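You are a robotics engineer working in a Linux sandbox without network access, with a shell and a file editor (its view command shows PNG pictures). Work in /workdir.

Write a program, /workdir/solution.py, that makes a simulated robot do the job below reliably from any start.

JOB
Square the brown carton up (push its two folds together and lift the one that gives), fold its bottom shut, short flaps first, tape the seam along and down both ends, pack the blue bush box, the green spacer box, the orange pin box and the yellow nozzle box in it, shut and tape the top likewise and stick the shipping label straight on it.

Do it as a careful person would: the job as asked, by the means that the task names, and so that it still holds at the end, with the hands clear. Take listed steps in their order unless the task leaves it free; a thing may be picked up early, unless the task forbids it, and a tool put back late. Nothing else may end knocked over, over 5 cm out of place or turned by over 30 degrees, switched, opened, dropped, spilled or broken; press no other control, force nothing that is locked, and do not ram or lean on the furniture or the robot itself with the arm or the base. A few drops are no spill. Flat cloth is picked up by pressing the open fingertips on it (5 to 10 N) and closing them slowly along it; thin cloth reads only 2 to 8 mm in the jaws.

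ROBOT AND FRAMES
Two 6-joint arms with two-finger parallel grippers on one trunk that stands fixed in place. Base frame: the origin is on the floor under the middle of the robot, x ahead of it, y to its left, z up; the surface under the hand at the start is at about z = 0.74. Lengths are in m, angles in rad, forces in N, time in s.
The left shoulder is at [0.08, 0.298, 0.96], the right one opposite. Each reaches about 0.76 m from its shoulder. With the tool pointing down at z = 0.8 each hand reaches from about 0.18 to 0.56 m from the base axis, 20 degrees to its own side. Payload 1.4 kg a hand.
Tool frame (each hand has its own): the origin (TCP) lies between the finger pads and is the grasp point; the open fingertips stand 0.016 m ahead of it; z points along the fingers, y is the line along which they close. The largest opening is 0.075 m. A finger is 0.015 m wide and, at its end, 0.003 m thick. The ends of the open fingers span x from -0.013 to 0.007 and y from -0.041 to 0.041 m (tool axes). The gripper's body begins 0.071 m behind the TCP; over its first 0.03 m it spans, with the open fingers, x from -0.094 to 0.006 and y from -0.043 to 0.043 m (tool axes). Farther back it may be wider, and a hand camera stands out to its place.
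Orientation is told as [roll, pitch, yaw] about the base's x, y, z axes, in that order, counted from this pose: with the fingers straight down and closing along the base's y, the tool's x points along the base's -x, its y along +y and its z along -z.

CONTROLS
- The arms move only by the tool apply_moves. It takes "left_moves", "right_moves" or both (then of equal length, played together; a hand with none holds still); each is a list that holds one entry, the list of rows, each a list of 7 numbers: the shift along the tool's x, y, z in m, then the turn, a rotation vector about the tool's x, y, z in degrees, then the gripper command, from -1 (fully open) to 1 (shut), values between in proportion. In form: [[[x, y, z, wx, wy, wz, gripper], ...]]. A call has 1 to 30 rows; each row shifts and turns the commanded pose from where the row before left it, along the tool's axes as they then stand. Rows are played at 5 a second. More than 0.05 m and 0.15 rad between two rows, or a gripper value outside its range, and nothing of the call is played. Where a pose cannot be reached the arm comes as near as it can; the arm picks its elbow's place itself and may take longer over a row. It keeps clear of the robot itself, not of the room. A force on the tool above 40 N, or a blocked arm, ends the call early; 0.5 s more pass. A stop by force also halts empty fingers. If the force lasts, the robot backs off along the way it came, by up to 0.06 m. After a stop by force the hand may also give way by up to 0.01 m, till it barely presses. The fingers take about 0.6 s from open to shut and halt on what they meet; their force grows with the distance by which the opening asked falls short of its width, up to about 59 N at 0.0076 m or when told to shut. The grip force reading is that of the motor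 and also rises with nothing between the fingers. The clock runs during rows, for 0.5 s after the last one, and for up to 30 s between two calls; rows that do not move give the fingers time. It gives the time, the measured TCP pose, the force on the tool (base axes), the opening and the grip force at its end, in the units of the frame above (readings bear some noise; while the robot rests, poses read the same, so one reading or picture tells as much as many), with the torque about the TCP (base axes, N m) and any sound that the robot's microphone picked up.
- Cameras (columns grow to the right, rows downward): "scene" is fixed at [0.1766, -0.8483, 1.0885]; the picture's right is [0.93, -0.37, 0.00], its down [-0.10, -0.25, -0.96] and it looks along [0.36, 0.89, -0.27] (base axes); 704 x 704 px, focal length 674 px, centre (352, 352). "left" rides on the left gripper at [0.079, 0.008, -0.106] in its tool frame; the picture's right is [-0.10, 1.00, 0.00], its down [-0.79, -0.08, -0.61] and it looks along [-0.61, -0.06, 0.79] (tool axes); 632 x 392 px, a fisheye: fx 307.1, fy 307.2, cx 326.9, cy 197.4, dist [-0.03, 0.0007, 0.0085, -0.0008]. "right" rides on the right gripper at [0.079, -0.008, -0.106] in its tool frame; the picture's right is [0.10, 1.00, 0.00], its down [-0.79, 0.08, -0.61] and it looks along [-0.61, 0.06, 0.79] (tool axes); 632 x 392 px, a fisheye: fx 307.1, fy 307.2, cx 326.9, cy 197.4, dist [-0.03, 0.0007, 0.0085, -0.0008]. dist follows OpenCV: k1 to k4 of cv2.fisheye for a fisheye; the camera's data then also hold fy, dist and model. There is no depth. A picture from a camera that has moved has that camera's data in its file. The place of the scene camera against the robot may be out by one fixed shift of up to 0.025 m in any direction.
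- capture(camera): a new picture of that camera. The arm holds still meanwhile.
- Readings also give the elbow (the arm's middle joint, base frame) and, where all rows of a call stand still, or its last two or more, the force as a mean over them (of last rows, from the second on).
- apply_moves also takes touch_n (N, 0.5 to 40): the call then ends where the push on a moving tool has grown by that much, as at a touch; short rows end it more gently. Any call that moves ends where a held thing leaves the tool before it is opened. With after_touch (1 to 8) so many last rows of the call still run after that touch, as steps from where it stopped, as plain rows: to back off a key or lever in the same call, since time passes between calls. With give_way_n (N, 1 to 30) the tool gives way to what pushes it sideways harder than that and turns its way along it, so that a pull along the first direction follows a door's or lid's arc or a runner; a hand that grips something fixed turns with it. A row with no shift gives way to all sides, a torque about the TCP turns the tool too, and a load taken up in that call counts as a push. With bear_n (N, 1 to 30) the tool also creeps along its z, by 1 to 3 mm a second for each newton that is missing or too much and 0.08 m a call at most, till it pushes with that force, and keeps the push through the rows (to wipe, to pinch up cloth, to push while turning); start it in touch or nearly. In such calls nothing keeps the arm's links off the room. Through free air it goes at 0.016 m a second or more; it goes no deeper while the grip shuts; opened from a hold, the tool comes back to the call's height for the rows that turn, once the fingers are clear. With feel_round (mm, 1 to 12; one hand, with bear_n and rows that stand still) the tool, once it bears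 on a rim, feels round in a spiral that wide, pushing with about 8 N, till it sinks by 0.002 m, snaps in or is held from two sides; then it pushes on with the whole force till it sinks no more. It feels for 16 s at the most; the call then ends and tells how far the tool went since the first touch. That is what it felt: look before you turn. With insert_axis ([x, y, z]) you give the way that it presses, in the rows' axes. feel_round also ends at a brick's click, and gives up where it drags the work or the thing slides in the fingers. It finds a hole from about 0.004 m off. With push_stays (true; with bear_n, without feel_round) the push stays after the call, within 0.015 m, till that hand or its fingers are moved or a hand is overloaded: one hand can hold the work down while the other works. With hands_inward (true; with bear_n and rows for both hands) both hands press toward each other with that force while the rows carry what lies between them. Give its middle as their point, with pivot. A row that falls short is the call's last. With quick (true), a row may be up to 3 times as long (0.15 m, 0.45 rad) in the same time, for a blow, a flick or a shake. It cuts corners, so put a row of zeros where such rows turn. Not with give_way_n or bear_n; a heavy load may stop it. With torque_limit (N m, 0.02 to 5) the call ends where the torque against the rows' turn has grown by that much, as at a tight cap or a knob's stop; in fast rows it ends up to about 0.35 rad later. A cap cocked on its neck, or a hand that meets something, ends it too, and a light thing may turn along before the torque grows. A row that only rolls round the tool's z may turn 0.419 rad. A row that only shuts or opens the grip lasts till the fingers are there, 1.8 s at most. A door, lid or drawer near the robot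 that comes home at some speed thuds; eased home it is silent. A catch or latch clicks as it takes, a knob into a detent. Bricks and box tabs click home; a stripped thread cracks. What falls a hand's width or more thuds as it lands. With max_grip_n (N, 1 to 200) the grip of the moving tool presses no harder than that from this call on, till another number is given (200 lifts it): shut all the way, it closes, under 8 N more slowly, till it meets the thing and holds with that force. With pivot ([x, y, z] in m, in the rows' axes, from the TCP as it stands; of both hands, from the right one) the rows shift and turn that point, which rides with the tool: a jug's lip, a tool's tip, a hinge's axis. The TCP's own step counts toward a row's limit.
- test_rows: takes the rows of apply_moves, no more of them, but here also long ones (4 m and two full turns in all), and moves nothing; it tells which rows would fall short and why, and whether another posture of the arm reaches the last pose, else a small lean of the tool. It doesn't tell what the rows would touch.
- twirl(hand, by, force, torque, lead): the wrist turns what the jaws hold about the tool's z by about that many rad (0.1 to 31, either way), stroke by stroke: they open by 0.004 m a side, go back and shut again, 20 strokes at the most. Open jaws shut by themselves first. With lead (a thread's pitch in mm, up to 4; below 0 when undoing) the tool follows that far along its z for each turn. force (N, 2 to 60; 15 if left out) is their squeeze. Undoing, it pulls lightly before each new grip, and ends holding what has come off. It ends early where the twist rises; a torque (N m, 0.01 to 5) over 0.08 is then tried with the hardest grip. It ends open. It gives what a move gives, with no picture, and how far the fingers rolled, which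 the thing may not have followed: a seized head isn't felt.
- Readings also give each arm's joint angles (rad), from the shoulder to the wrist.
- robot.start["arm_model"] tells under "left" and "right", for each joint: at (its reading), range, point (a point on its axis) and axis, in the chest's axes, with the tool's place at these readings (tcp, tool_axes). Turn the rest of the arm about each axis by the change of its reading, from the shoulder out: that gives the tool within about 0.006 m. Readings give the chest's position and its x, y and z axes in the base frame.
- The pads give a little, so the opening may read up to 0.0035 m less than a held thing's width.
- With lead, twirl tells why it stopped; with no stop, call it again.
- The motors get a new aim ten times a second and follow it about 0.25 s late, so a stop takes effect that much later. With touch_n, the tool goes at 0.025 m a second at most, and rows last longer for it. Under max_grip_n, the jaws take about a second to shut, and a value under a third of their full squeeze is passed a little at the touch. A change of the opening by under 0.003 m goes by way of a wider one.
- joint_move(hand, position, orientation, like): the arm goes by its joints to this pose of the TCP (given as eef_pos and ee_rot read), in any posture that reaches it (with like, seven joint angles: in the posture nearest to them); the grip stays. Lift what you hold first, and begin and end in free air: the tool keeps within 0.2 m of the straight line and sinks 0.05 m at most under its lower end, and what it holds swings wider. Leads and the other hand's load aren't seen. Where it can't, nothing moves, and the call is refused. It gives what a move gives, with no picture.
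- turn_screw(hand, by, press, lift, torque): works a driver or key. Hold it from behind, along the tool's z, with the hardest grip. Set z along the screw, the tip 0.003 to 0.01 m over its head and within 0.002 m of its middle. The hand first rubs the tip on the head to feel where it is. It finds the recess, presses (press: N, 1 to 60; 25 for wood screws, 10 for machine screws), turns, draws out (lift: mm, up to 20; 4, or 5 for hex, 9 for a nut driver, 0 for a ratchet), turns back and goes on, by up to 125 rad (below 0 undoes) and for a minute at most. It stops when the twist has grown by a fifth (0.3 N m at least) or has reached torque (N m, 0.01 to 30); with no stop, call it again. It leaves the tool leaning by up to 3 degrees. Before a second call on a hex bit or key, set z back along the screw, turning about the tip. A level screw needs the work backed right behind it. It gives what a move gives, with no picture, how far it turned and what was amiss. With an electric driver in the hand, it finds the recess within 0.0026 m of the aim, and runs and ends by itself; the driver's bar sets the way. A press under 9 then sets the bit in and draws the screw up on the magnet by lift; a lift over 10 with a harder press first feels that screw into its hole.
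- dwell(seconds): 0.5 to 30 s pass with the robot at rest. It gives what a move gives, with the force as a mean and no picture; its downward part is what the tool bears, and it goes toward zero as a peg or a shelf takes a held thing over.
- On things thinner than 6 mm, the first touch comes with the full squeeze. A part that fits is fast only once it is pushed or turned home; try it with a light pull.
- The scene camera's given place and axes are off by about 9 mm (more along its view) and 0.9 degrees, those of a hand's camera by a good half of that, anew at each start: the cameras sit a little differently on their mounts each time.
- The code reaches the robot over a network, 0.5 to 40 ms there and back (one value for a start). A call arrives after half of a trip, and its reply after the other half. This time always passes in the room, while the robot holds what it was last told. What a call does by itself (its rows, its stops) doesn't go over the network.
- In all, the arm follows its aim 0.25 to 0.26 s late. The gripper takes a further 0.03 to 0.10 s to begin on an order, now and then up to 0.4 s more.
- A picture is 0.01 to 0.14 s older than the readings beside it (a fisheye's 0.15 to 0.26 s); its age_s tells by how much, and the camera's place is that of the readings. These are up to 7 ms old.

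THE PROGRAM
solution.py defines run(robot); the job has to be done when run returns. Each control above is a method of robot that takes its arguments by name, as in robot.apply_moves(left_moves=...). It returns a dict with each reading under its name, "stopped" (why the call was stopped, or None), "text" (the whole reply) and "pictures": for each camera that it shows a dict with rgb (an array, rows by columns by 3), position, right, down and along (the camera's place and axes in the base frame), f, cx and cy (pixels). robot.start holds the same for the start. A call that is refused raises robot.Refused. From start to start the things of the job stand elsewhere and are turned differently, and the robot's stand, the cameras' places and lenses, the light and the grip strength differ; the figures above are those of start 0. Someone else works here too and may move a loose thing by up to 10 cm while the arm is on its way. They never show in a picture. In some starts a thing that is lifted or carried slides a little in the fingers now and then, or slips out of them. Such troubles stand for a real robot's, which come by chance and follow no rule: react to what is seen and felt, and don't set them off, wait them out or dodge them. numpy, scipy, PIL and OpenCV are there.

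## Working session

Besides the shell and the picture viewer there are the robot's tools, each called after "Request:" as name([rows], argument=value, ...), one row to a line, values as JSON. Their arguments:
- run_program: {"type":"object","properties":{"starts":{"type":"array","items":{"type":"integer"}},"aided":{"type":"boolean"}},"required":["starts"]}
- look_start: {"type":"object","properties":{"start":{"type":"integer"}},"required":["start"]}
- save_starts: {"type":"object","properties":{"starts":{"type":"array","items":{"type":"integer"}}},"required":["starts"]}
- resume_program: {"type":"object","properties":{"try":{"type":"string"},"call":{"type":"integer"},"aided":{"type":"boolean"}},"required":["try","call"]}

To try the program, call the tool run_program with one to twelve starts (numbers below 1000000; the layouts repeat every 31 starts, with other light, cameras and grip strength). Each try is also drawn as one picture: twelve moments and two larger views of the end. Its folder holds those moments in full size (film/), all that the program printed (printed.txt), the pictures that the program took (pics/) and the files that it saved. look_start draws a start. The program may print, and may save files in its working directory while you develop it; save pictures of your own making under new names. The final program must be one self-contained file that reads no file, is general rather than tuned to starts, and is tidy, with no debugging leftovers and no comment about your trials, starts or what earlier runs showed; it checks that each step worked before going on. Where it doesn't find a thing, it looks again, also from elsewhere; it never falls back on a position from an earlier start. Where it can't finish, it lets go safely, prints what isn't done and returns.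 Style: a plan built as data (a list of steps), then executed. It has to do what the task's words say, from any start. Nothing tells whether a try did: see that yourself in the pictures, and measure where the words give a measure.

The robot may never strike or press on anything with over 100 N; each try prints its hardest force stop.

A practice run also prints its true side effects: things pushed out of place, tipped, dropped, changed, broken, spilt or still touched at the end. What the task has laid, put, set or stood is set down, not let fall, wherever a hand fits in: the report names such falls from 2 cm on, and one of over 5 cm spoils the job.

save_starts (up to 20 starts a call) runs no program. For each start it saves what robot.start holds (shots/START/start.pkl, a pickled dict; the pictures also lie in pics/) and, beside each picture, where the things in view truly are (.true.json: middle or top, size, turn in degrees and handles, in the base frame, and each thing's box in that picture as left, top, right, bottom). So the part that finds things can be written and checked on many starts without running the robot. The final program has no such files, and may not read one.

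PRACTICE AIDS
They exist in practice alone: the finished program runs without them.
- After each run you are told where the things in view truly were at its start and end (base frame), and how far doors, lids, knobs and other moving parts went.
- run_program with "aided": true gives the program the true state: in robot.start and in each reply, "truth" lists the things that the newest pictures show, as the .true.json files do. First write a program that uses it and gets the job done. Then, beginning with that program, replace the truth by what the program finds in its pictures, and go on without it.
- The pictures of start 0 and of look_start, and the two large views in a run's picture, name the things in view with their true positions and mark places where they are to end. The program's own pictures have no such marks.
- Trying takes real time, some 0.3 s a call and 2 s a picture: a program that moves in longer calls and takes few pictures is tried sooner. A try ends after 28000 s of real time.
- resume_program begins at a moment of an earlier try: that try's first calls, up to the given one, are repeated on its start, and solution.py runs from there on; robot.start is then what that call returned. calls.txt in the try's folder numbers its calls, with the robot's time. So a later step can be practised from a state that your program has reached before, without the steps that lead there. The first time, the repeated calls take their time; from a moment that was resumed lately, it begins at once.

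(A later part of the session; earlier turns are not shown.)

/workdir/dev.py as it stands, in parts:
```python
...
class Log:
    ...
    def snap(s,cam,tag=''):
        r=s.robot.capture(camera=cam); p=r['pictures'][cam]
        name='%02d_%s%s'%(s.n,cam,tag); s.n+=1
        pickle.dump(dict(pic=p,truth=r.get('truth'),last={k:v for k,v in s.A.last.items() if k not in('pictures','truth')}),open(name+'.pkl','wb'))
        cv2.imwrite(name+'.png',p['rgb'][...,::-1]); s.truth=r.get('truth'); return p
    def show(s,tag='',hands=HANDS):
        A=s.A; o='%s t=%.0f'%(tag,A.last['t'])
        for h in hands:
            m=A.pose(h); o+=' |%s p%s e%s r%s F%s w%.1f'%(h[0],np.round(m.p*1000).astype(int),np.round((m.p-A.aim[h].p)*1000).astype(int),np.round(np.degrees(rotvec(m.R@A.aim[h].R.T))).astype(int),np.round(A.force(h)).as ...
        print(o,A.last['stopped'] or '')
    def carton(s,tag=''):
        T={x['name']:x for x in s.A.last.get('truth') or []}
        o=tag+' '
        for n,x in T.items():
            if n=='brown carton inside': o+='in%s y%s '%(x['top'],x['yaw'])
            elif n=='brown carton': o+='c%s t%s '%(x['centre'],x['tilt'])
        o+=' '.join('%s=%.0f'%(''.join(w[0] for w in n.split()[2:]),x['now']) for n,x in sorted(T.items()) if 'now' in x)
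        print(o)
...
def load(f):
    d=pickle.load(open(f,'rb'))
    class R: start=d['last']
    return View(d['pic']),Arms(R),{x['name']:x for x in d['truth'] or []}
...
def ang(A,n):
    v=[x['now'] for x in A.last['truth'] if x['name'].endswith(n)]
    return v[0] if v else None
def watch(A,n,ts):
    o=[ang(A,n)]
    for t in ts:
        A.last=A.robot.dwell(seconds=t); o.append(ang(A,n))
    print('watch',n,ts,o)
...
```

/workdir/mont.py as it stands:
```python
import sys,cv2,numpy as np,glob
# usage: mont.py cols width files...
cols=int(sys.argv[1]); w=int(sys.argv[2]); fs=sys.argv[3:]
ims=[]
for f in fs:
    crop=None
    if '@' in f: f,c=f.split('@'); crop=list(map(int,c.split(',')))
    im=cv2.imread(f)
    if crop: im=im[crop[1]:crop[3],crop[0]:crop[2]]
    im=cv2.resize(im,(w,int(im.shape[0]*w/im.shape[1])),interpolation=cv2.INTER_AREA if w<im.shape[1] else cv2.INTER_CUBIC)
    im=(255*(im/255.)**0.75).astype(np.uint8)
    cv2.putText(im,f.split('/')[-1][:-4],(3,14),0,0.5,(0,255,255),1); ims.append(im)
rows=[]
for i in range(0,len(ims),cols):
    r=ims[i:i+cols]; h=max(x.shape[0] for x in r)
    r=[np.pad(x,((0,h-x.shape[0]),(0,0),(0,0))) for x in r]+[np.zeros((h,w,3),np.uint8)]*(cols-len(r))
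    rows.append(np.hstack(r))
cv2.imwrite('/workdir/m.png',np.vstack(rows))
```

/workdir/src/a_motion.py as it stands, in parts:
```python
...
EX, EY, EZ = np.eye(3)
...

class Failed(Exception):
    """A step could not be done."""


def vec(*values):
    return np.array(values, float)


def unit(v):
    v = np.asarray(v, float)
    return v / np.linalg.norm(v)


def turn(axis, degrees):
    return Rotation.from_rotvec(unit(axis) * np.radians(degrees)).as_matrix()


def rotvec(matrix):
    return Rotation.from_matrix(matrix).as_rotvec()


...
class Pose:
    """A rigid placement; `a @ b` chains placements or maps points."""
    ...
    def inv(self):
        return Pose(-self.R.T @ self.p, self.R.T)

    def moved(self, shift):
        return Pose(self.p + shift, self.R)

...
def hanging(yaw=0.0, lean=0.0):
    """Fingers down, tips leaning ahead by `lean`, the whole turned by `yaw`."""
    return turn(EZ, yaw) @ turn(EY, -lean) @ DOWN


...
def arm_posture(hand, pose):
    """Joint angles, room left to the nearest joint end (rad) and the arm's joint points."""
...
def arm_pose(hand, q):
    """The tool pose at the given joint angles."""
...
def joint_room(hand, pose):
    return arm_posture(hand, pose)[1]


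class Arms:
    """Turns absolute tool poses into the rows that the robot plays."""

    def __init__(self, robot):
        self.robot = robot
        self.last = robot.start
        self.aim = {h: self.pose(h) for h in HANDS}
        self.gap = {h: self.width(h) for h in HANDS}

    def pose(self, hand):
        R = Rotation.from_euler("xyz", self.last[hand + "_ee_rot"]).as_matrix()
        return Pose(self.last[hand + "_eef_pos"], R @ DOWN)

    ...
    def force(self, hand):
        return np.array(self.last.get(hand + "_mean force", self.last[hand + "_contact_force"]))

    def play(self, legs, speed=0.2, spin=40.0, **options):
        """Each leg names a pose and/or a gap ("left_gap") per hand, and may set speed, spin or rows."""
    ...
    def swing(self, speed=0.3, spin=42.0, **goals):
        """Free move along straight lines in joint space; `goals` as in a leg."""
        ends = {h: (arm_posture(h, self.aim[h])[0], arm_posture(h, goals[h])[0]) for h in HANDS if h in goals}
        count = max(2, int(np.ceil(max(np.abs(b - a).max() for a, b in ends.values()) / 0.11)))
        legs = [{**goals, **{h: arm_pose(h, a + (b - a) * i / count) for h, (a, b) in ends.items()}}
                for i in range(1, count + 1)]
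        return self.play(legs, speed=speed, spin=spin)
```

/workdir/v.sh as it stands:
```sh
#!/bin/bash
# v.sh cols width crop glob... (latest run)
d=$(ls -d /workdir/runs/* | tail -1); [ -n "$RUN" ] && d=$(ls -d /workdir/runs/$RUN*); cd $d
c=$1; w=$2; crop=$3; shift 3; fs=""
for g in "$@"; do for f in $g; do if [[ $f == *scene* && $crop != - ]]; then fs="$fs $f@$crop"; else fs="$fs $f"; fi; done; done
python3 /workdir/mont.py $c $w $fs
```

Request:
run_program(starts=[0], aided=true)

```text
start 0: the program ran to its end; ended at 11 s after 11 calls; force stops 0; side effects: pk carton right is still touched; pk carton left is still touched; picture: runs/018_start0/film.png
truly, at the start (base frame, m): brown carton middle [0.45, -0.045, 0.742], turned -90.0 degrees; blue bush box middle [0.367, 0.144, 0.759], turned -154.0 degrees; brown carton inside top [0.405, -0.045, 0.828], turned -90.0 degrees; green spacer box middle [0.307, 0.296, 0.757], turned -155.0 degrees; orange pin box middle [0.516, 0.154, 0.755], turned 67.0 degrees; yellow nozzle box middle [0.435, 0.281, 0.758], turned -174.0 degrees; shipping label middle [0.62, 0.205, 0.815], turned -90.0 degrees; brown carton front bottom flap middle [0.356, -0.045, 0.742], turned to 0.0 degrees (shut 90.0, open 0.0); brown carton left bottom flap middle [0.36, -0.01, 0.749], turned to 0.0 degrees (shut 90.0, open 0.0); brown carton back bottom flap middle [0.356, -0.215, 0.752], turned to 0.0 degrees (shut 90.0, open 0.0); brown carton left wall middle [0.45, -0.01, 0.749], turned to 2.0 degrees (shut 90.0, open 0.0); brown carton right bottom flap middle [0.36, -0.25, 0.745], turned to -0.0 degrees (shut 90.0, open 0.0); brown carton back wall middle [0.45, -0.215, 0.752], turned to 178.0 degrees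 (shut 90.0, open 0.0); notes bin middle [0.52, 0.415, 0.802], turned -90.0 degrees; brown carton right wall middle [0.45, -0.25, 0.745], turned to 2.0 degrees (shut 90.0, open 0.0); brown carton left top flap middle [0.54, -0.01, 0.749], turned to 0.0 degrees (shut 90.0, open 0.0)
truly, at the end (base frame, m): brown carton middle [0.454, -0.045, 0.752], turned -88.0 degrees; blue bush box middle [0.367, 0.144, 0.759], turned -154.0 degrees; brown carton inside top [0.409, -0.039, 0.839], turned -88.0 degrees; green spacer box middle [0.307, 0.296, 0.757], turned -155.0 degrees; orange pin box middle [0.516, 0.154, 0.755], turned 67.0 degrees; yellow nozzle box middle [0.435, 0.281, 0.758], turned -174.0 degrees; shipping label middle [0.62, 0.205, 0.815], turned -90.0 degrees; brown carton left wall middle [0.453, -0.01, 0.756], turned to 2.0 degrees (shut 90.0, open 0.0); brown carton right wall middle [0.463, -0.249, 0.774], turned to 2.0 degrees (shut 90.0, open 0.0); brown carton left bottom flap middle [0.363, -0.014, 0.756], turned to 0.0 degrees (shut 90.0, open 0.0); brown carton right bottom flap middle [0.373, -0.253, 0.774], turned to -0.0 degrees (shut 90.0, open 0.0); brown carton back wall middle [0.462, -0.213, 0.777], turned to 178.0 degrees (shut 90.0, open 0.0); brown carton left top flap middle [0.543, -0.006, 0.756], turned to 0.0 degrees (shut 90.0, open 0.0); red tape gun middle [0.475, -0.459, 0.769], turned 10.0 degrees; brown carton right top flap middle [0.553, -0.245, 0.774], turned to -0.0 degrees (shut 90.0, open 0.0); brown carton back bottom flap middle [0.368, -0.217, 0.777], turned to 0.0 degrees (shut 90.0, open 0.0)
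truly, parts that move: brown carton front bottom flap turns from 90 (shut) to 0 (open) degrees: 0 at the start, 0 to 0 on the way, 0 at the end; brown carton left bottom flap turns from 90 (shut) to 0 (open) degrees: 0 at the start, 0 to 0 on the way, 0 at the end; brown carton back bottom flap turns from 90 (shut) to 0 (open) degrees: 0 at the start, 0 to 0 on the way, 0 at the end; brown carton left wall turns from 90 (shut) to 0 (open) degrees: 2 at the start, 2 to 2 on the way, 2 at the end; brown carton right bottom flap turns from 90 (shut) to 0 (open) degrees: -0 at the start, -0 to -0 on the way, -0 at the end; brown carton back wall turns from 90 (shut) to 0 (open) degrees: 178 at the start, 178 to 178 on the way, 178 at the end; brown carton right wall turns from 90 (shut) to 0 (open) degrees: 2 at the start, 2 to 2 on the way, 2 at the end; brown carton left top flap turns from 90 (shut) to 0 (open) degrees: 0 at the start, 0 to 0 on the way, 0 at the end
 t=4 |l p[440  86 760] e[1 0 1] r[0 0 0] F[-1  0  2] w16.5 |r p[ 439 -344  764] e[0 3 3] r[1 0 0] F[-5  3  4] w15.9 
2.0 t=5 |l p[439  69 765] e[-1 11 -4] r[2 0 0] F[0 7 3] w16.8 |r p[ 440 -327  765] e[  0 -13  -5] r[-3  0  1] F[ 1 -8  2] w16.3 
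2.0 t=6 |l p[438  66 765] e[ -1  25 -12] r[7 0 0] F[ 5 13  4] w17.3 |r p[ 443 -326  765] e[  4 -31 -14] r[-9 -2  2] F[  1 -15   1] w16.9 
2.0 t=8 |l p[437  62 765] e[ -2  39 -22] r[11  0  1] F[ 1 22  7] w17.7 |r p[ 449 -324  766] e[  9 -48 -24] r[-14  -4   3] F[  2 -22   1] w17.4 
2.0 t=9 |l p[437  61 766] e[ -2  45 -27] r[13  0  2] F[ 1 26 10] w17.9 |r p[ 451 -323  766] e[ 11 -56 -29] r[-17  -5   3] F[  0 -24   1] w17.7 
2.0 t=10 |l p[437  61 766] e[ -2  45 -27] r[14  1  2] F[ 2 25  9] w17.8 |r p[ 455 -323  777] e[ 15 -56 -32] r[-17  -6   4] F[  1 -21  -2] w17.5 
2.0 t=11 |l p[437  61 765] e[ -3  45 -27] r[14  1  2] F[ 1 24  5] w17.9 |r p[ 454 -322  802] e[ 15 -55 -32] r[-17  -6   4] F[  1 -21   1] w17.5 
 c[0.454, -0.045, 0.752] t5 in[0.409, -0.039, 0.839] y-88.0 bbf=0 bw=178 lbf=0 ltf=0 lw=2 rbf=-0 rtf=-0 rw=2
```

```bash
cd /workdir; head -n 10 $(ls -d runs/* | tail -1)/printed.txt; ./v.sh 4 450 0,100,600,620 '0*.png'
```

```text
 t=4 |l p[440  86 760] e[1 0 1] r[0 0 0] F[-1  0  2] w16.5 |r p[ 439 -344  764] e[0 3 3] r[1 0 0] F[-5  3  4] w15.9 
2.0 t=5 |l p[439  69 765] e[-1 11 -4] r[2 0 0] F[0 7 3] w16.8 |r p[ 440 -327  765] e[  0 -13  -5] r[-3  0  1] F[ 1 -8  2] w16.3 
2.0 t=6 |l p[438  66 765] e[ -1  25 -12] r[7 0 0] F[ 5 13  4] w17.3 |r p[ 443 -326  765] e[  4 -31 -14] r[-9 -2  2] F[  1 -15   1] w16.9 
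2.0 t=8 |l p[437  62 765] e[ -2  39 -22] r[11  0  1] F[ 1 22  7] w17.7 |r p[ 449 -324  766] e[  9 -48 -24] r[-14  -4   3] F[  2 -22   1] w17.4 
2.0 t=9 |l p[437  61 766] e[ -2  45 -27] r[13  0  2] F[ 1 26 10] w17.9 |r p[ 451 -323  766] e[ 11 -56 -29] r[-17  -5   3] F[  0 -24   1] w17.7 
2.0 t=10 |l p[437  61 766] e[ -2  45 -27] r[14  1  2] F[ 2 25  9] w17.8 |r p[ 455 -323  777] e[ 15 -56 -32] r[-17  -6   4] F[  1 -21  -2] w17.5 
2.0 t=11 |l p[437  61 765] e[ -3  45 -27] r[14  1  2] F[ 1 24  5] w17.9 |r p[ 454 -322  802] e[ 15 -55 -32] r[-17  -6   4] F[  1 -21   1] w17.5 
 c[0.454, -0.045, 0.752] t5 in[0.409, -0.039, 0.839] y-88.0 bbf=0 bw=178 lbf=0 ltf=0 lw=2 rbf=-0 rtf=-0 rw=2
```

View /workdir/m.png

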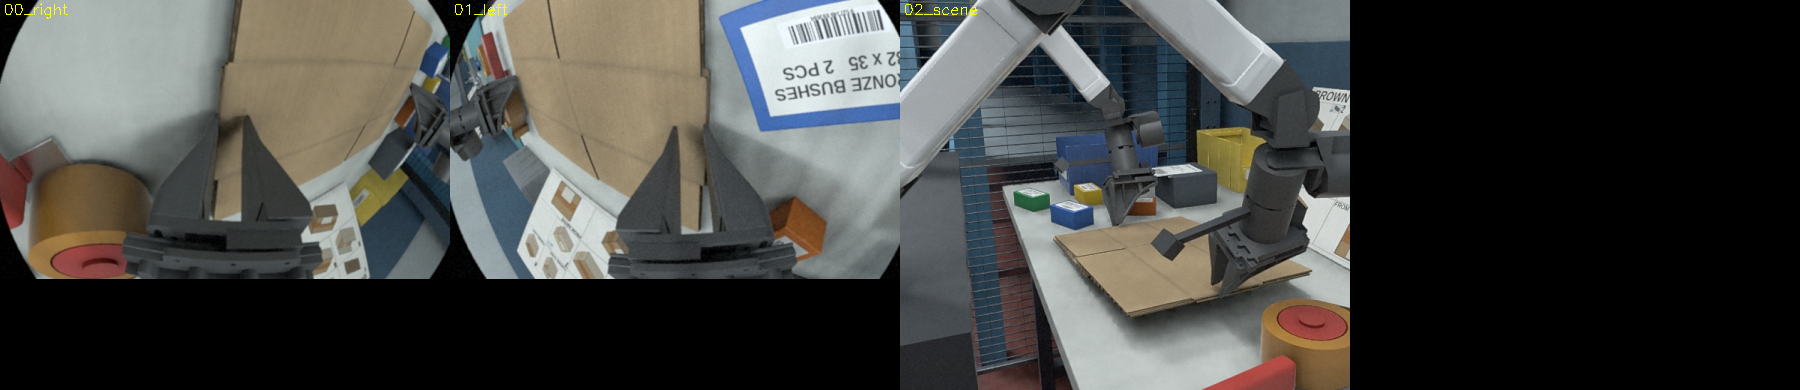

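```bash
cd /workdir; cat > t2.py <<'E'
from dev import *
def jac(h,q):
    P=arm_pose(h,q); J=[]
    for i in range(6):
        Q=arm_pose(h,q+1e-5*np.eye(6)[i]); J.append(np.r_[Q.p-P.p,rotvec(Q.R@P.R.T)]/1e-5)
    return np.array(J)
D=[];T=[]
for f in glob.glob('runs/*/hist.pk'):
  for e in pickle.load(open(f,'rb')):
    for h in HANDS:
        l=e['last']; q=np.delete(np.array(l[h+'_joint angles']),2); qc=arm_posture(h,Pose(*e['aim'][h]))[0]
        if l['stopped']: continue
        D.append(q-qc); T.append(jac(h,q)@np.r_[l[h+'_contact_force'],l[h+'_wrist_torque']])
D=np.array(D);T=np.array(T)
if len(D)<20:
  for d,t in zip(D,T): print(d,t.round(1))
print((D*T).sum(0)/(D*D).sum(0),(T*T).sum(0)/(D*T).sum(0))
E
python3 t2.py
```

```text
[ 0.001 -0.003  0.005 -0.007  0.006 -0.001] [ 0.2  0.5  0.9  0.5  0.  -0.1]
[ 0.001 -0.011  0.018 -0.009  0.006  0.002] [ 0.1  0.1  0.2  0.2 -0.   0.1]
[ 0.001 -0.005  0.001  0.     0.006  0.001] [ 0.3 -0.5  0.1  0.3 -0.2  0.1]
[ 0.003 -0.003 -0.002  0.009 -0.011  0.   ] [ 1.1 -0.7  1.1  1.3 -0.4  0. ]
[-0.011 -0.004  0.003  0.026  0.037 -0.025] [-2.4 -0.9  0.1  0.4  0.6 -0.3]
[-0.01   0.005 -0.007 -0.004  0.054 -0.021] [-2.8 -1.4 -1.4 -0.6  1.  -0.3]
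[-0.018 -0.003 -0.005  0.079  0.107 -0.052] [-6.1 -1.5 -0.7  0.   1.7 -0.5]
[-0.016 -0.005 -0.    -0.042  0.145 -0.046] [-5.7 -1.3 -1.9 -1.1  2.2 -0.6]
[-0.028 -0.005  0.     0.122  0.172 -0.079] [-8.4 -1.5  1.   1.4  2.3 -0.8]
[-0.023 -0.005 -0.005 -0.076  0.235 -0.064] [-8.3 -1.8 -2.7 -1.5  3.3 -0.8]
[-0.03  -0.006  0.003  0.146  0.205 -0.09 ] [-10.   -2.5   0.8   1.6   2.6  -0.9]
[-0.027 -0.004 -0.009 -0.087  0.281 -0.074] [-9.6 -1.7 -2.3 -1.3  3.8 -0.9]
[-0.03  -0.006  0.003  0.146  0.205 -0.089] [-9.5 -2.2  0.7  1.4  2.6 -0.8]
[-0.027  0.004 -0.012 -0.106  0.279 -0.085] [-8.3 -0.4 -1.7 -1.5  3.7 -0.9]
[-0.03  -0.006  0.003  0.146  0.205 -0.089] [-9.4 -0.7  1.6  1.6  2.8 -0.9]
[-0.023 -0.001 -0.002 -0.114  0.279 -0.085] [-8.3 -1.4 -2.4 -1.5  3.5 -0.9]
[325.297 152.615 126.082  11.701  13.413  10.64 ] [327.352 453.958 376.207  14.449  13.492  10.835]
```

```bash
cd /workdir; python3 - <<'E'
s=open('src/a_motion.py').read()
s=s.replace('''class Arms:
''','''def loaded(hand, pose, force, at=None):
    """The pose to command so that the soft arm stands at `pose` while it exerts `force` at a point."""
    q = arm_posture(hand, pose)[0]
    lever = TIP if at is None else pose.inv() @ at
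    torque = vec(*[(arm_pose(hand, q + step) @ lever - pose @ lever) @ force for step in 1e-4 * np.eye(6)])
    return arm_pose(hand, q + torque / 1e-4 / STIFFNESS)


def fingertip(point, axes, across=0.0):
    """The tool pose that puts the fingers' end, `across` off their middle, on a point."""
    return Pose(point - axes @ (TIP + across * EY), axes)


class Arms:
''')
s=s.replace('''

class Failed''','''STIFFNESS = np.array([325.0, 320.0, 320.0, 13.5, 13.5, 11.0])
TIP = np.array([-0.002, 0.0, 0.016])


class Failed''',1).replace("]])\nSTIFF","]])\nSTIFF")
open('src/a_motion.py','w').write(s)
E
sed -n 14,22p src/a_motion.py
cat > solution.py <<'E'
import sys; sys.path.insert(0,'/workdir')
from dev import *
RL=lambda t,l=2:turn(EX,-t)@hanging(0,l); RR=lambda t,l=2:turn(EX,t)@hanging(0,l)
X=.43
def run(robot):
    A=Arms(robot); L=Log(robot,A)
    a=lambda:ang(A,'right wall')
    first=True
    for gl,tl,gr,tr in ((0,30,.036,25),(.036,30,.036,25),(0,30,0,0),(0,30,0,25),(0,15,.05,18),(0,40,.036,25)):
        c=[x for x in A.last['truth'] if x['name']=='brown carton'][0]; C=Pose(vec(*c['centre'][:2],0),turn(EZ,c['yaw']+90))
        l=lambda d,z:C@fingertip(vec(-.02,.12+d,z),RL(tl),gl/2 if gl else -.003); r=lambda d,z:C@fingertip(vec(-.02,-.29-d,z),RR(tr),-gr/2 if gr else .003)
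        if first: A.swing(left=l(.008,.80),right=r(.008,.8)); first=False
        A.play([dict(left=l(.008,.77),right=r(.008,.77),left_gap=gl,right_gap=gr,rows=4),dict(left=l(.008,.742),right=r(.008,.746))],speed=.08)
        o=[]
        for F in (5,10,15,20,26):
            A.play([dict(left=loaded('left',l(-.005,.743),vec(0,-F,0)),right=loaded('right',r(-.005,z),vec(0,F,0)),rows=2) for z in (.748,.748,.762)],speed=.08); o.append((a(),round(A.force('left')[1]),round(A.force('right')[1])))
            if a()>5: break
        print(gl,tl,gr,tr,o); L.show()
        A.play([dict(left=l(0,.743),right=r(0,.748)),dict(left=l(.008,.743),right=r(.008,.748)),dict(left=l(.008,.77),right=r(.008,.77))],speed=.1)
E
```

```text
UPPER_ARM, FOREARM, WRIST_LINK, BEND = 0.264, 0.2522, 0.074, 0.24
JOINT_RANGE = np.array([[-2.58, 2.58], [-1.536, 2.059], [0.035, 3.054],
                        [-1.536, 1.536], [0.035, 3.107], [-2.059, 2.059]])
STIFFNESS = np.array([325.0, 320.0, 320.0, 13.5, 13.5, 11.0])
TIP = np.array([-0.002, 0.0, 0.016])


class Failed(Exception):
    """A step could not be done."""
```

Request:
run_program(starts=[0], aided=true)

```text
start 0: the program ran to its end; ended at 70 s after 39 calls; force stops 0; side effects: none; picture: runs/019_start0/film.png
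truly, at the start (base frame, m): brown carton middle [0.45, -0.045, 0.742], turned -90.0 degrees; blue bush box middle [0.367, 0.144, 0.759], turned -154.0 degrees; brown carton inside top [0.405, -0.045, 0.828], turned -90.0 degrees; green spacer box middle [0.307, 0.296, 0.757], turned -155.0 degrees; orange pin box middle [0.516, 0.154, 0.755], turned 67.0 degrees; yellow nozzle box middle [0.435, 0.281, 0.758], turned -174.0 degrees; shipping label middle [0.62, 0.205, 0.815], turned -90.0 degrees; brown carton front bottom flap middle [0.356, -0.045, 0.742], turned to 0.0 degrees (shut 90.0, open 0.0); brown carton left bottom flap middle [0.36, -0.01, 0.749], turned to 0.0 degrees (shut 90.0, open 0.0); brown carton back bottom flap middle [0.356, -0.215, 0.752], turned to 0.0 degrees (shut 90.0, open 0.0); brown carton left wall middle [0.45, -0.01, 0.749], turned to 2.0 degrees (shut 90.0, open 0.0); brown carton right bottom flap middle [0.36, -0.25, 0.745], turned to -0.0 degrees (shut 90.0, open 0.0); brown carton back wall middle [0.45, -0.215, 0.752], turned to 178.0 degrees (shut 90.0, open 0.0); notes bin middle [0.52, 0.415, 0.802], turned -90.0 degrees; brown carton right wall middle [0.45, -0.25, 0.745], turned to 2.0 degrees (shut 90.0, open 0.0); brown carton left top flap middle [0.54, -0.01, 0.749], turned to 0.0 degrees (shut 90.0, open 0.0)
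truly, at the end (base frame, m): brown carton middle [0.451, 0.09, 0.742], turned -92.0 degrees; blue bush box middle [0.38, 0.25, 0.759], turned -178.0 degrees; brown carton inside top [0.406, 0.091, 0.828], turned -92.0 degrees; green spacer box middle [0.307, 0.296, 0.757], turned -155.0 degrees; orange pin box middle [0.514, 0.227, 0.755], turned 85.0 degrees; yellow nozzle box middle [0.435, 0.286, 0.758], turned -174.0 degrees; shipping label middle [0.62, 0.205, 0.815], turned -90.0 degrees; brown carton left wall middle [0.452, 0.125, 0.749], turned to 2.0 degrees (shut 90.0, open 0.0); brown carton right wall middle [0.445, -0.116, 0.745], turned to 2.0 degrees (shut 90.0, open 0.0); brown carton left bottom flap middle [0.362, 0.127, 0.749], turned to 0.0 degrees (shut 90.0, open 0.0); brown carton right bottom flap middle [0.355, -0.113, 0.745], turned to -0.0 degrees (shut 90.0, open 0.0); brown carton back wall middle [0.446, -0.08, 0.752], turned to 178.0 degrees (shut 90.0, open 0.0); brown carton left top flap middle [0.542, 0.122, 0.749], turned to 0.1 degrees (shut 90.0, open 0.0); brown carton right top flap middle [0.535, -0.118, 0.745], turned to -0.0 degrees (shut 90.0, open 0.0); brown carton back bottom flap middle [0.352, -0.078, 0.751], turned to 0.4 degrees (shut 90.0, open 0.0); brown carton front bottom flap middle [0.357, 0.092, 0.742], turned to 0.0 degrees (shut 90.0, open 0.0)
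truly, parts that move: brown carton front bottom flap turns from 90 (shut) to 0 (open) degrees: 0 at the start, 0 to 0.1 on the way, 0 at the end; brown carton left bottom flap turns from 90 (shut) to 0 (open) degrees: 0 at the start, 0 to 0.1 on the way, 0 at the end; brown carton back bottom flap turns from 90 (shut) to 0 (open) degrees: 0 at the start, 0 to 0.4 on the way, 0.4 at the end; brown carton left wall turns from 90 (shut) to 0 (open) degrees: 2 at the start, 2 to 7.4 on the way, 2 at the end; brown carton right bottom flap turns from 90 (shut) to 0 (open) degrees: -0 at the start, -0 to -0 on the way, -0 at the end; brown carton back wall turns from 90 (shut) to 0 (open) degrees: 178 at the start, 172.6 to 178 on the way, 178 at the end; brown carton right wall turns from 90 (shut) to 0 (open) degrees: 2 at the start, 2 to 7.4 on the way, 2 at the end; brown carton left top flap turns from 90 (shut) to 0 (open) degrees: 0 at the start, 0 to 0.1 on the way, 0.1 at the end
0 30 0.036 25 [(2.0, 6, -5), (2.2, 8, -8), (5.9, 12, -12)]
 t=9 |l p[430  76 758] e[ -1  27 -17] r[8 0 0] F[ 3 12  0] w0.0 |r p[ 425 -316  784] e[  5 -33 -18] r[-10  -2   3] F[  0 -12  -2] w36.8 
0.036 30 0.036 25 [(2.0, 6, -5), (2.0, 9, -9), (5.6, 12, -13)]
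 t=18 |l p[433  60 768] e[ -2  29 -18] r[8 0 1] F[ 3 12  1] w36.8 |r p[ 422 -312  783] e[  6 -32 -18] r[-10  -3   3] F[  0 -13  -2] w36.9 
0 30 0 0 [(2.0, 6, -5), (2.0, 8, -9), (2.1, 13, -13), (2.1, 16, -16), (7.4, 21, -21)]
 t=30 |l p[437  79 760] e[  3  46 -33] r[15 -2  1] F[ 2 21  0] w0.0 |r p[ 418 -320  777] e[  2 -65 -13] r[-18  -1   4] F[  1 -21  -1] w0.0 
0 30 0 25 [(2.0, 6, -4), (2.0, 10, -8), (2.0, 14, -14), (2.0, 2, 0), (2.0, 0, 0)]
 t=43 |l p[435  38 791] e[ 0  1 -1] r[0 0 0] F[1 0 0] w0.0 |r p[ 411 -267  808] e[ 0  0 -2] r[0 0 0] F[0 0 0] w0.0 
0 15 0.05 18 [(2.0, 1, -2), (2.0, 0, -2), (2.0, 1, -1), (2.1, 0, -1), (2.1, 0, -2)]
 t=55 |l p[436  56 788] e[0 1 0] r[0 0 0] F[ 0  0 -2] w0.0 |r p[ 426 -204  809] e[-2 -4 -4] r[-2  0  0] F[ 4 -2 -2] w49.7 
   NOTE the left wrist leant on something, up to 11 N
   NOTE the left forearm leant on something, up to 14 N
   NOTE the left forearm leant on something, up to 4 N
0 40 0.036 25 [(2.0, -1, 0), (2.0, 0, -1), (2.0, 1, 0), (2.0, 0, 0), (2.0, 0, 1)]
 t=68 |l p[424 165 789] e[ 0  1 -1] r[0 0 0] F[0 0 0] w0.0 |r p[ 420 -140  814] e[-1  0 -3] r[0 0 0] F[0 1 0] w35.5
```

```bash
cd /workdir; cat > solution.py <<'E'
import sys; sys.path.insert(0,'/workdir')
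from dev import *
X=.445; g=.036
def dirn(a): return vec(0,np.cos(np.radians(a)),np.sin(np.radians(a)))
def cradle(h,P,lo,hi,tilt,lean=2):
    # lo, hi: slope of the two faces below horizontal, going inward
    s=SIDE[h]; R=turn(EX,-s*tilt)@hanging(0,lean)
    u=lambda a:dirn(-a)*vec(0,-s,1)
    lo=max(lo,90-tilt)
    a,b=np.linalg.solve(np.column_stack([-u(lo),u(hi)])[1:],(-s*g*R[:,1])[1:])
    return fingertip(P+u(lo)*max(a-.004,.005),R,s*g/2)
def at(th,ro,H):
    l=vec(X,H,.7435)+.24*dirn(ro); r=vec(X,H,.7435)+.17*dirn(180-th+ro)
    d=unit(r-l)*.005*np.sin(np.radians(min(th,90)))
    return dict(left=cradle('left',l-d,ro,ro-th,np.interp(ro,[0,40,90,135],[30,38,38,30]),np.interp(ro,[0,90,135],[2,10,18])),
                right=cradle('right',r+d,th-ro,-ro,np.interp(ro,[0,60],[25,45])))
def run(robot):
    A=Arms(robot); L=Log(robot,A)
    a=lambda:ang(A,'right wall')
    l=lambda d,z:fingertip(vec(X,.075+d,z),turn(EX,-30)@hanging(0,2),g/2); r=lambda d,z:fingertip(vec(X,-.335-d,z),turn(EX,25)@hanging(0,2),-g/2)
    A.swing(left=l(.008,.80),right=r(.008,.8),left_gap=g,right_gap=g)
    A.play([dict(left=l(.008,.742),right=r(.008,.746))],speed=.08)
    F=22
    A.play([dict(left=loaded('left',l(-.005,.743),vec(0,-F,0)),right=loaded('right',r(-.005,z),vec(0,F,0)),rows=2) for z in (.748,.748,.775)],speed=.08); L.show(str(a()))
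    if a()<4: return
    for ps in ([(25,0,-.165),(40,10,-.15)],[(55,35,-.10)],[(70,62,-.06)],[(85,83,-.02)]):
        legs=[at(*p) for p in ps]
        for leg in legs:
            z=(leg['right']@vec(0,-g/2,.016))[2]; leg['right']=leg['right'].moved([0,0,max(0,.743-z)])
        A.play(legs,speed=.1); L.show(); L.carton(); L.snap('scene')
    for t in (105,120,135,150):
        A.go('left',at(t,t,-.02)['left'],speed=.08); L.show(str(a()),['left']); 
        if t==105: L.snap('scene');A.go('right',A.aim['right'].moved([0,-.04,.005]),A.aim['right'].moved([0,-.2,.12]))
    L.snap('scene');L.carton()
    for t in (120,100,85):
        A.go('left',at(t,t,-.02)['left'].moved([0,.01,.01]),speed=.08); L.show(str(a()),['left'])
    A.go('left',A.aim['left'].moved([0,.1,.04])); watch(A,'right wall',[1,1,2,4]); L.carton(); L.snap('scene')
if __name__=='__main__':
    for p in [(30,0,-.165),(45,20,-.15),(60,55,-.10),(75,75,-.06),(90,90,-.02),(120,120,-.02),(135,135,-.02),(150,150,-.02)]:
        print(p,[(x.p,joint_room(h,x).round(2)) for h,x in at(*p).items()])
E
python3 solution.py
```

```text
(30, 0, -0.165) [(array([0.442, 0.067, 0.761]), np.float64(1.06)), (array([ 0.442, -0.3  ,  0.839]), np.float64(0.54))]
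(45, 20, -0.15) [(array([0.442, 0.07 , 0.845]), np.float64(0.92)), (array([ 0.442, -0.298,  0.834]), np.float64(0.53))]
(60, 55, -0.1) [(array([0.441, 0.026, 0.95 ]), np.float64(0.75)), (array([ 0.442, -0.267,  0.776]), np.float64(0.68))]
(75, 75, -0.06) [(array([ 0.441, -0.004,  0.984]), np.float64(0.69)), (array([ 0.442, -0.228,  0.761]), np.float64(0.75))]
(90, 90, -0.02) [(array([ 0.44 , -0.022,  0.993]), np.float64(0.69)), (array([ 0.442, -0.188,  0.76 ]), np.float64(0.75))]
(120, 120, -0.02) [(array([ 0.439, -0.137,  0.963]), np.float64(0.29)), (array([ 0.442, -0.186,  0.759]), np.float64(0.75))]
(135, 135, -0.02) [(array([ 0.438, -0.183,  0.925]), np.float64(0.05)), (array([ 0.442, -0.185,  0.759]), np.float64(0.75))]
(150, 150, -0.02) [(array([ 0.438, -0.21 ,  0.874]), np.float64(-0.02)), (array([ 0.442, -0.095,  0.671]), np.float64(0.78))]
```

Request:
run_program(starts=[0], aided=true)

```text
start 0: the program ran to its end; ended at 6 s after 3 calls; force stops 0; side effects: none; picture: runs/020_start0/film.png
truly, at the start (base frame, m): brown carton middle [0.45, -0.045, 0.742], turned -90.0 degrees; blue bush box middle [0.367, 0.144, 0.759], turned -154.0 degrees; brown carton inside top [0.405, -0.045, 0.828], turned -90.0 degrees; green spacer box middle [0.307, 0.296, 0.757], turned -155.0 degrees; orange pin box middle [0.516, 0.154, 0.755], turned 67.0 degrees; yellow nozzle box middle [0.435, 0.281, 0.758], turned -174.0 degrees; shipping label middle [0.62, 0.205, 0.815], turned -90.0 degrees; brown carton front bottom flap middle [0.356, -0.045, 0.742], turned to 0.0 degrees (shut 90.0, open 0.0); brown carton left bottom flap middle [0.36, -0.01, 0.749], turned to 0.0 degrees (shut 90.0, open 0.0); brown carton back bottom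 flap middle [0.356, -0.215, 0.752], turned to 0.0 degrees (shut 90.0, open 0.0); brown carton left wall middle [0.45, -0.01, 0.749], turned to 2.0 degrees (shut 90.0, open 0.0); brown carton right bottom flap middle [0.36, -0.25, 0.745], turned to -0.0 degrees (shut 90.0, open 0.0); brown carton back wall middle [0.45, -0.215, 0.752], turned to 178.0 degrees (shut 90.0, open 0.0); notes bin middle [0.52, 0.415, 0.802], turned -90.0 degrees; brown carton right wall middle [0.45, -0.25, 0.745], turned to 2.0 degrees (shut 90.0, open 0.0); brown carton left top flap middle [0.54, -0.01, 0.749], turned to 0.0 degrees (shut 90.0, open 0.0)
truly, at the end (base frame, m): brown carton middle [0.454, -0.021, 0.742], turned -91.0 degrees; blue bush box middle [0.367, 0.145, 0.759], turned -154.0 degrees; brown carton inside top [0.409, -0.02, 0.828], turned -91.0 degrees; green spacer box middle [0.307, 0.296, 0.757], turned -155.0 degrees; orange pin box middle [0.516, 0.154, 0.755], turned 67.0 degrees; yellow nozzle box middle [0.435, 0.281, 0.758], turned -174.0 degrees; shipping label middle [0.62, 0.205, 0.815], turned -90.0 degrees; brown carton left wall middle [0.454, 0.014, 0.749], turned to 2.0 degrees (shut 90.0, open 0.0); brown carton right wall middle [0.45, -0.226, 0.745], turned to 2.0 degrees (shut 90.0, open 0.0); brown carton left bottom flap middle [0.365, 0.016, 0.749], turned to 0.0 degrees (shut 90.0, open 0.0); brown carton left top flap middle [0.544, 0.012, 0.749], turned to 0.0 degrees (shut 90.0, open 0.0); brown carton back wall middle [0.451, -0.191, 0.752], turned to 178.0 degrees (shut 90.0, open 0.0); brown carton front bottom flap middle [0.36, -0.019, 0.742], turned to 0.0 degrees (shut 90.0, open 0.0); brown carton right bottom flap middle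 [0.36, -0.224, 0.745], turned to 0.0 degrees (shut 90.0, open 0.0); brown carton front top flap middle [0.548, -0.023, 0.742], turned to 0.1 degrees (shut 90.0, open 0.0); brown carton back bottom flap middle [0.357, -0.189, 0.752], turned to 0.0 degrees (shut 90.0, open 0.0)
truly, parts that move: brown carton front bottom flap turns from 90 (shut) to 0 (open) degrees: 0 at the start, 0 to 0 on the way, 0 at the end; brown carton left bottom flap turns from 90 (shut) to 0 (open) degrees: 0 at the start, 0 to 0 on the way, 0 at the end; brown carton back bottom flap turns from 90 (shut) to 0 (open) degrees: 0 at the start, 0 to 0 on the way, 0 at the end; brown carton left wall turns from 90 (shut) to 0 (open) degrees: 2 at the start, 2 to 2 on the way, 2 at the end; brown carton right bottom flap turns from 90 (shut) to 0 (open) degrees: -0 at the start, -0 to -0 on the way, 0 at the end; brown carton back wall turns from 90 (shut) to 0 (open) degrees: 178 at the start, 178 to 178 on the way, 178 at the end; brown carton right wall turns from 90 (shut) to 0 (open) degrees: 2 at the start, 2 to 2 on the way, 2 at the end; brown carton left top flap turns from 90 (shut) to 0 (open) degrees: 0 at the start, 0 to 0 on the way, 0 at the end
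2.0 t=6 |l p[446  18 796] e[-1  3 -2] r[1 0 0] F[ 2  0 -2] w36.0 |r p[ 433 -268  823] e[-1 -2 -1] r[-1  0  0] F[-1  0  0] w36.0
```

```bash
cd /workdir; ./v.sh 4 450 0,100,600,620 '0*.png'
```

```text
[ WARN:0@0.010] global loadsave.cpp:275 findDecoder imread_('0*.png'): can't open/read file: check file path/integrity
Traceback (most recent call last):
  File "/workdir/mont.py", line 10, in <module>
    im=cv2.resize(im,(w,int(im.shape[0]*w/im.shape[1])),interpolation=cv2.INTER_AREA if w<im.shape[1] else cv2.INTER_CUBIC)
                            ^^^^^^^^
AttributeError: 'NoneType' object has no attribute 'shape'
```

View /workdir/m.png

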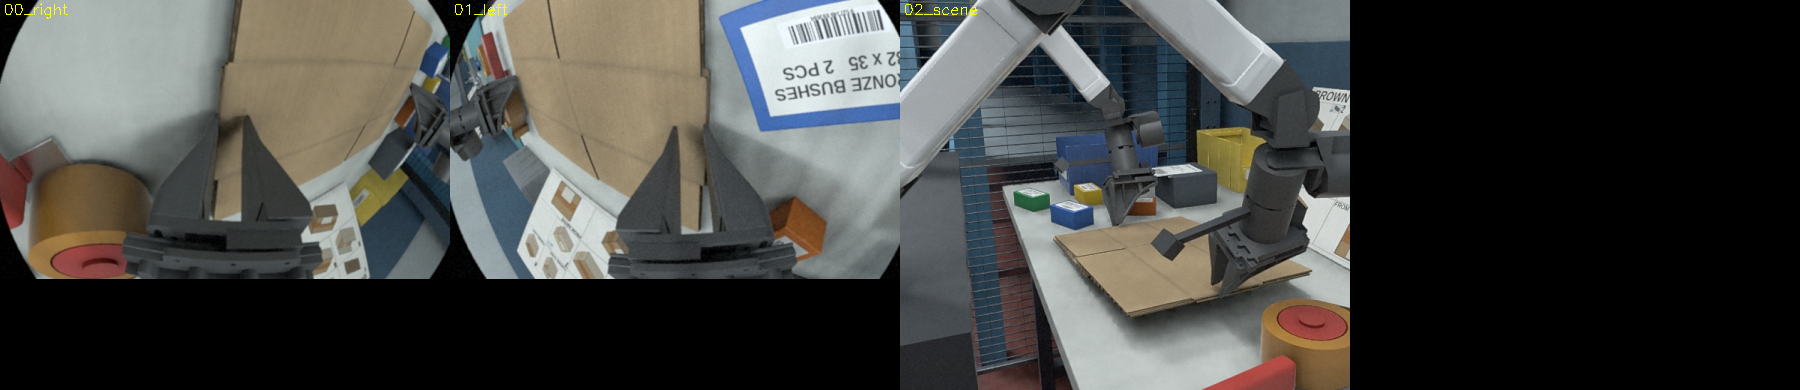

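```bash
cd /workdir; python3 - <<'E'
s=open('solution.py').read()
s=s.replace("    F=22\n","    A.play([dict(left=l(-.010,.740),right=r(-.010,.744),rows=3)],speed=.05); L.show()\n    F=22\n")
s=s.replace("[2,10,18]","[2,10,24]")
open('solution.py','w').write(s)
E
```

```text
(no output)
```

Request:
run_program(starts=[0], aided=true)

```text
start 0: the program ran to its end; ended at 39 s after 28 calls; force stops 1, the hardest at 44 N; side effects: none; picture: runs/021_start0/film.png
truly, at the start (base frame, m): brown carton middle [0.45, -0.045, 0.742], turned -90.0 degrees; blue bush box middle [0.367, 0.144, 0.759], turned -154.0 degrees; brown carton inside top [0.405, -0.045, 0.828], turned -90.0 degrees; green spacer box middle [0.307, 0.296, 0.757], turned -155.0 degrees; orange pin box middle [0.516, 0.154, 0.755], turned 67.0 degrees; yellow nozzle box middle [0.435, 0.281, 0.758], turned -174.0 degrees; shipping label middle [0.62, 0.205, 0.815], turned -90.0 degrees; brown carton front bottom flap middle [0.356, -0.045, 0.742], turned to 0.0 degrees (shut 90.0, open 0.0); brown carton left bottom flap middle [0.36, -0.01, 0.749], turned to 0.0 degrees (shut 90.0, open 0.0); brown carton back bottom flap middle [0.356, -0.215, 0.752], turned to 0.0 degrees (shut 90.0, open 0.0); brown carton left wall middle [0.45, -0.01, 0.749], turned to 2.0 degrees (shut 90.0, open 0.0); brown carton right bottom flap middle [0.36, -0.25, 0.745], turned to -0.0 degrees (shut 90.0, open 0.0); brown carton back wall middle [0.45, -0.215, 0.752], turned to 178.0 degrees (shut 90.0, open 0.0); notes bin middle [0.52, 0.415, 0.802], turned -90.0 degrees; brown carton right wall middle [0.45, -0.25, 0.745], turned to 2.0 degrees (shut 90.0, open 0.0); brown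 carton left top flap middle [0.54, -0.01, 0.749], turned to 0.0 degrees (shut 90.0, open 0.0)
truly, at the end (base frame, m): brown carton middle [0.455, 0.024, 0.769], turned -88.0 degrees; blue bush box middle [0.367, 0.144, 0.759], turned -154.0 degrees; brown carton inside top [0.412, 0.013, 0.856], turned -88.0 degrees; green spacer box middle [0.307, 0.296, 0.757], turned -155.0 degrees; orange pin box middle [0.516, 0.154, 0.755], turned 67.0 degrees; yellow nozzle box middle [0.435, 0.281, 0.758], turned -174.0 degrees; shipping label middle [0.62, 0.205, 0.815], turned -90.0 degrees; red tape gun middle [0.474, -0.456, 0.769], turned 10.0 degrees; small parcel tape roll middle [0.4, -0.66, 0.764], turned -90.0 degrees; brown carton left wall middle [0.454, 0.058, 0.78], turned to 2.0 degrees (shut 90.0, open 0.0); large parcel tape roll middle [0.59, -0.65, 0.764], turned -90.0 degrees; brown carton left bottom flap middle [0.364, 0.056, 0.782], turned to 0.1 degrees (shut 90.0, open 0.0); brown carton left top flap middle [0.544, 0.061, 0.778], turned to 0.5 degrees (shut 90.0, open 0.0); brown carton right wall middle [0.461, -0.18, 0.749], turned to 2.0 degrees (shut 90.0, open 0.0); brown carton right bottom flap middle [0.371, -0.183, 0.751], turned to 0.6 degrees (shut 90.0, open 0.0); brown carton front bottom flap middle [0.361, 0.021, 0.771], turned to 0.2 degrees (shut 90.0, open 0.0)
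truly, parts that move: brown carton front bottom flap turns from 90 (shut) to 0 (open) degrees: 0 at the start, 0 to 0.2 on the way, 0.2 at the end; brown carton left bottom flap turns from 90 (shut) to 0 (open) degrees: 0 at the start, 0 to 0.1 on the way, 0.1 at the end; brown carton back bottom flap turns from 90 (shut) to 0 (open) degrees: 0 at the start, -1 to 0 on the way, -0.3 at the end; brown carton left wall turns from 90 (shut) to 0 (open) degrees: 2 at the start, 2 to 13.3 on the way, 2 at the end; brown carton right bottom flap turns from 90 (shut) to 0 (open) degrees: -0 at the start, -0 to 1.3 on the way, 0.6 at the end; brown carton back wall turns from 90 (shut) to 0 (open) degrees: 178 at the start, 166.7 to 178 on the way, 178 at the end; brown carton right wall turns from 90 (shut) to 0 (open) degrees: 2 at the start, 2 to 13.3 on the way, 2 at the end; brown carton left top flap turns from 90 (shut) to 0 (open) degrees: 0 at the start, 0 to 0.5 on the way, 0.5 at the end
3.3 t=7 |l p[446  55 770] e[ -1  40 -27] r[13  0  1] F[-1 17  0] w37.3 |r p[ 440 -311  799] e[  7 -44 -26] r[-13  -4   4] F[  0 -17   1] w37.2 
 t=9 |l p[442  84 801] e[ 0  4 -3] r[2 0 0] F[ 3  1 -2] w36.1 |r p[ 443 -294  842] e[ 0 -6 -3] r[-2  0  0] F[ 2 -3 -1] w36.1 
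 c[0.452, -0.021, 0.782] t11 in[0.423, -0.013, 0.875] y-91.0 bbf=0 bw=174 fbf=0 lbf=0 ltf=0 lw=6 rbf=-0 rtf=0 rw=6
 t=10 |l p[442 103 892] e[ 0 12 -8] r[4 0 1] F[-2  5 -1] w36.4 |r p[ 447 -271  812] e[  4 -15  -8] r[-5 -1  1] F[ 0 -6 -1] w36.5 
 c[0.454, 0.001, 0.837] t14 in[0.422, -0.018, 0.927] y-90.0 bbf=0 bw=174 fbf=0 lbf=0 ltf=0 lw=6 rbf=-0 rtf=-0 rw=6
 t=12 |l p[440  72 954] e[ -1  28 -14] r[8 0 1] F[-2 14  4] w36.8 |r p[ 449 -259  766] e[  7 -32 -19] r[-10  -3   2] F[  2 -18   1] w37.1 
 c[0.455, -0.013, 0.871] t28 in[0.411, -0.055, 0.948] y-89.0 bbf=-1 btf=-0 bw=178 lbf=0 ltf=0 lw=2 rbf=1 rtf=-0 rw=2
   NOTE heard: thud
   NOTE stopped in row 3 (right hand): the force on the tool passed its limit at 44 N (the readings are from after the stop); the commanded pose is now the measured one
 t=13 |l p[441  76 955] e[0 0 0] r[0 0 0] F[2 0 1] w36.0 |r p[ 450 -257  764] e[0 0 0] r[0 0 0] F[ 1 -1  1] w37.1 stopped in row 3 (right hand): the force on the tool passed its limit at 44 N (the readings are from after the stop); the commanded pose is now the measured one
 c[0.455, 0.022, 0.769] t7 in[0.412, 0.011, 0.856] y-88.0 bbf=-0 btf=-1 bw=178 lbf=0 lw=2 rbf=1 rtf=1 rw=2
2.0 t=16 |l p[439 -86 995] e[ 0 -5  9] r[-2  0  0] F[-1  1  0] w36.0 
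UNREACH right [ 0.45  -0.457  0.884] (array([-0.531,  1.111,  0.616,  1.669,  1.037, -0.644]), np.float64(-0.13255489846395485))
   NOTE right hand out of reach, approached as far as the arm can: row 7 (row 7: joint 4 at its end (1 is at the shoulder); short by 0.019 m and 0.0 rad)
2.0 t=19 |l p[ 441 -142  974] e[ 3 -6 12] r[-2  0  0] F[ 3 -3  1] w36.0 
2.0 t=20 |l p[ 438 -191  937] e[ 2 -7 13] r[-2  0  0] F[-4  4 -2] w36.0 
2.0 t=22 |l p[ 439 -220  888] e[ 2 -9 15] r[-2  0  0] F[-4  5 -1] w36.0 
 c[0.455, 0.024, 0.769] t7 in[0.412, 0.013, 0.856] y-88.0 bbf=-0 btf=-1 bw=178 fbf=0 rbf=1 rtf=1 rw=2
2.0 t=24 |l p[ 441 -132  983] e[ 3 -5 10] r[-2  0  0] F[ 5 -6  1] w36.0 
None t=26 |l p[ 444  -57 1006] e[ 4 -6  7] r[-2  0  0] F[ 2 -2  1] w36.0 
None t=27 |l p[ 442    3 1006] e[ 2 -5  4] r[-2  0  0] F[ 2 -2  1] w36.0 
watch right wall [1, 1, 2, 4] [2.0, 2.0, 2.0, 2.0, 2.0]
 c[0.455, 0.024, 0.769] t7 in[0.412, 0.013, 0.856] y-88.0 fbf=0 lbf=0 ltf=0 lw=2 rbf=1 rw=2
```

```bash
cd /workdir; ./v.sh 4 450 0,100,600,620 '0*.png'
```

```text
(no output)
```

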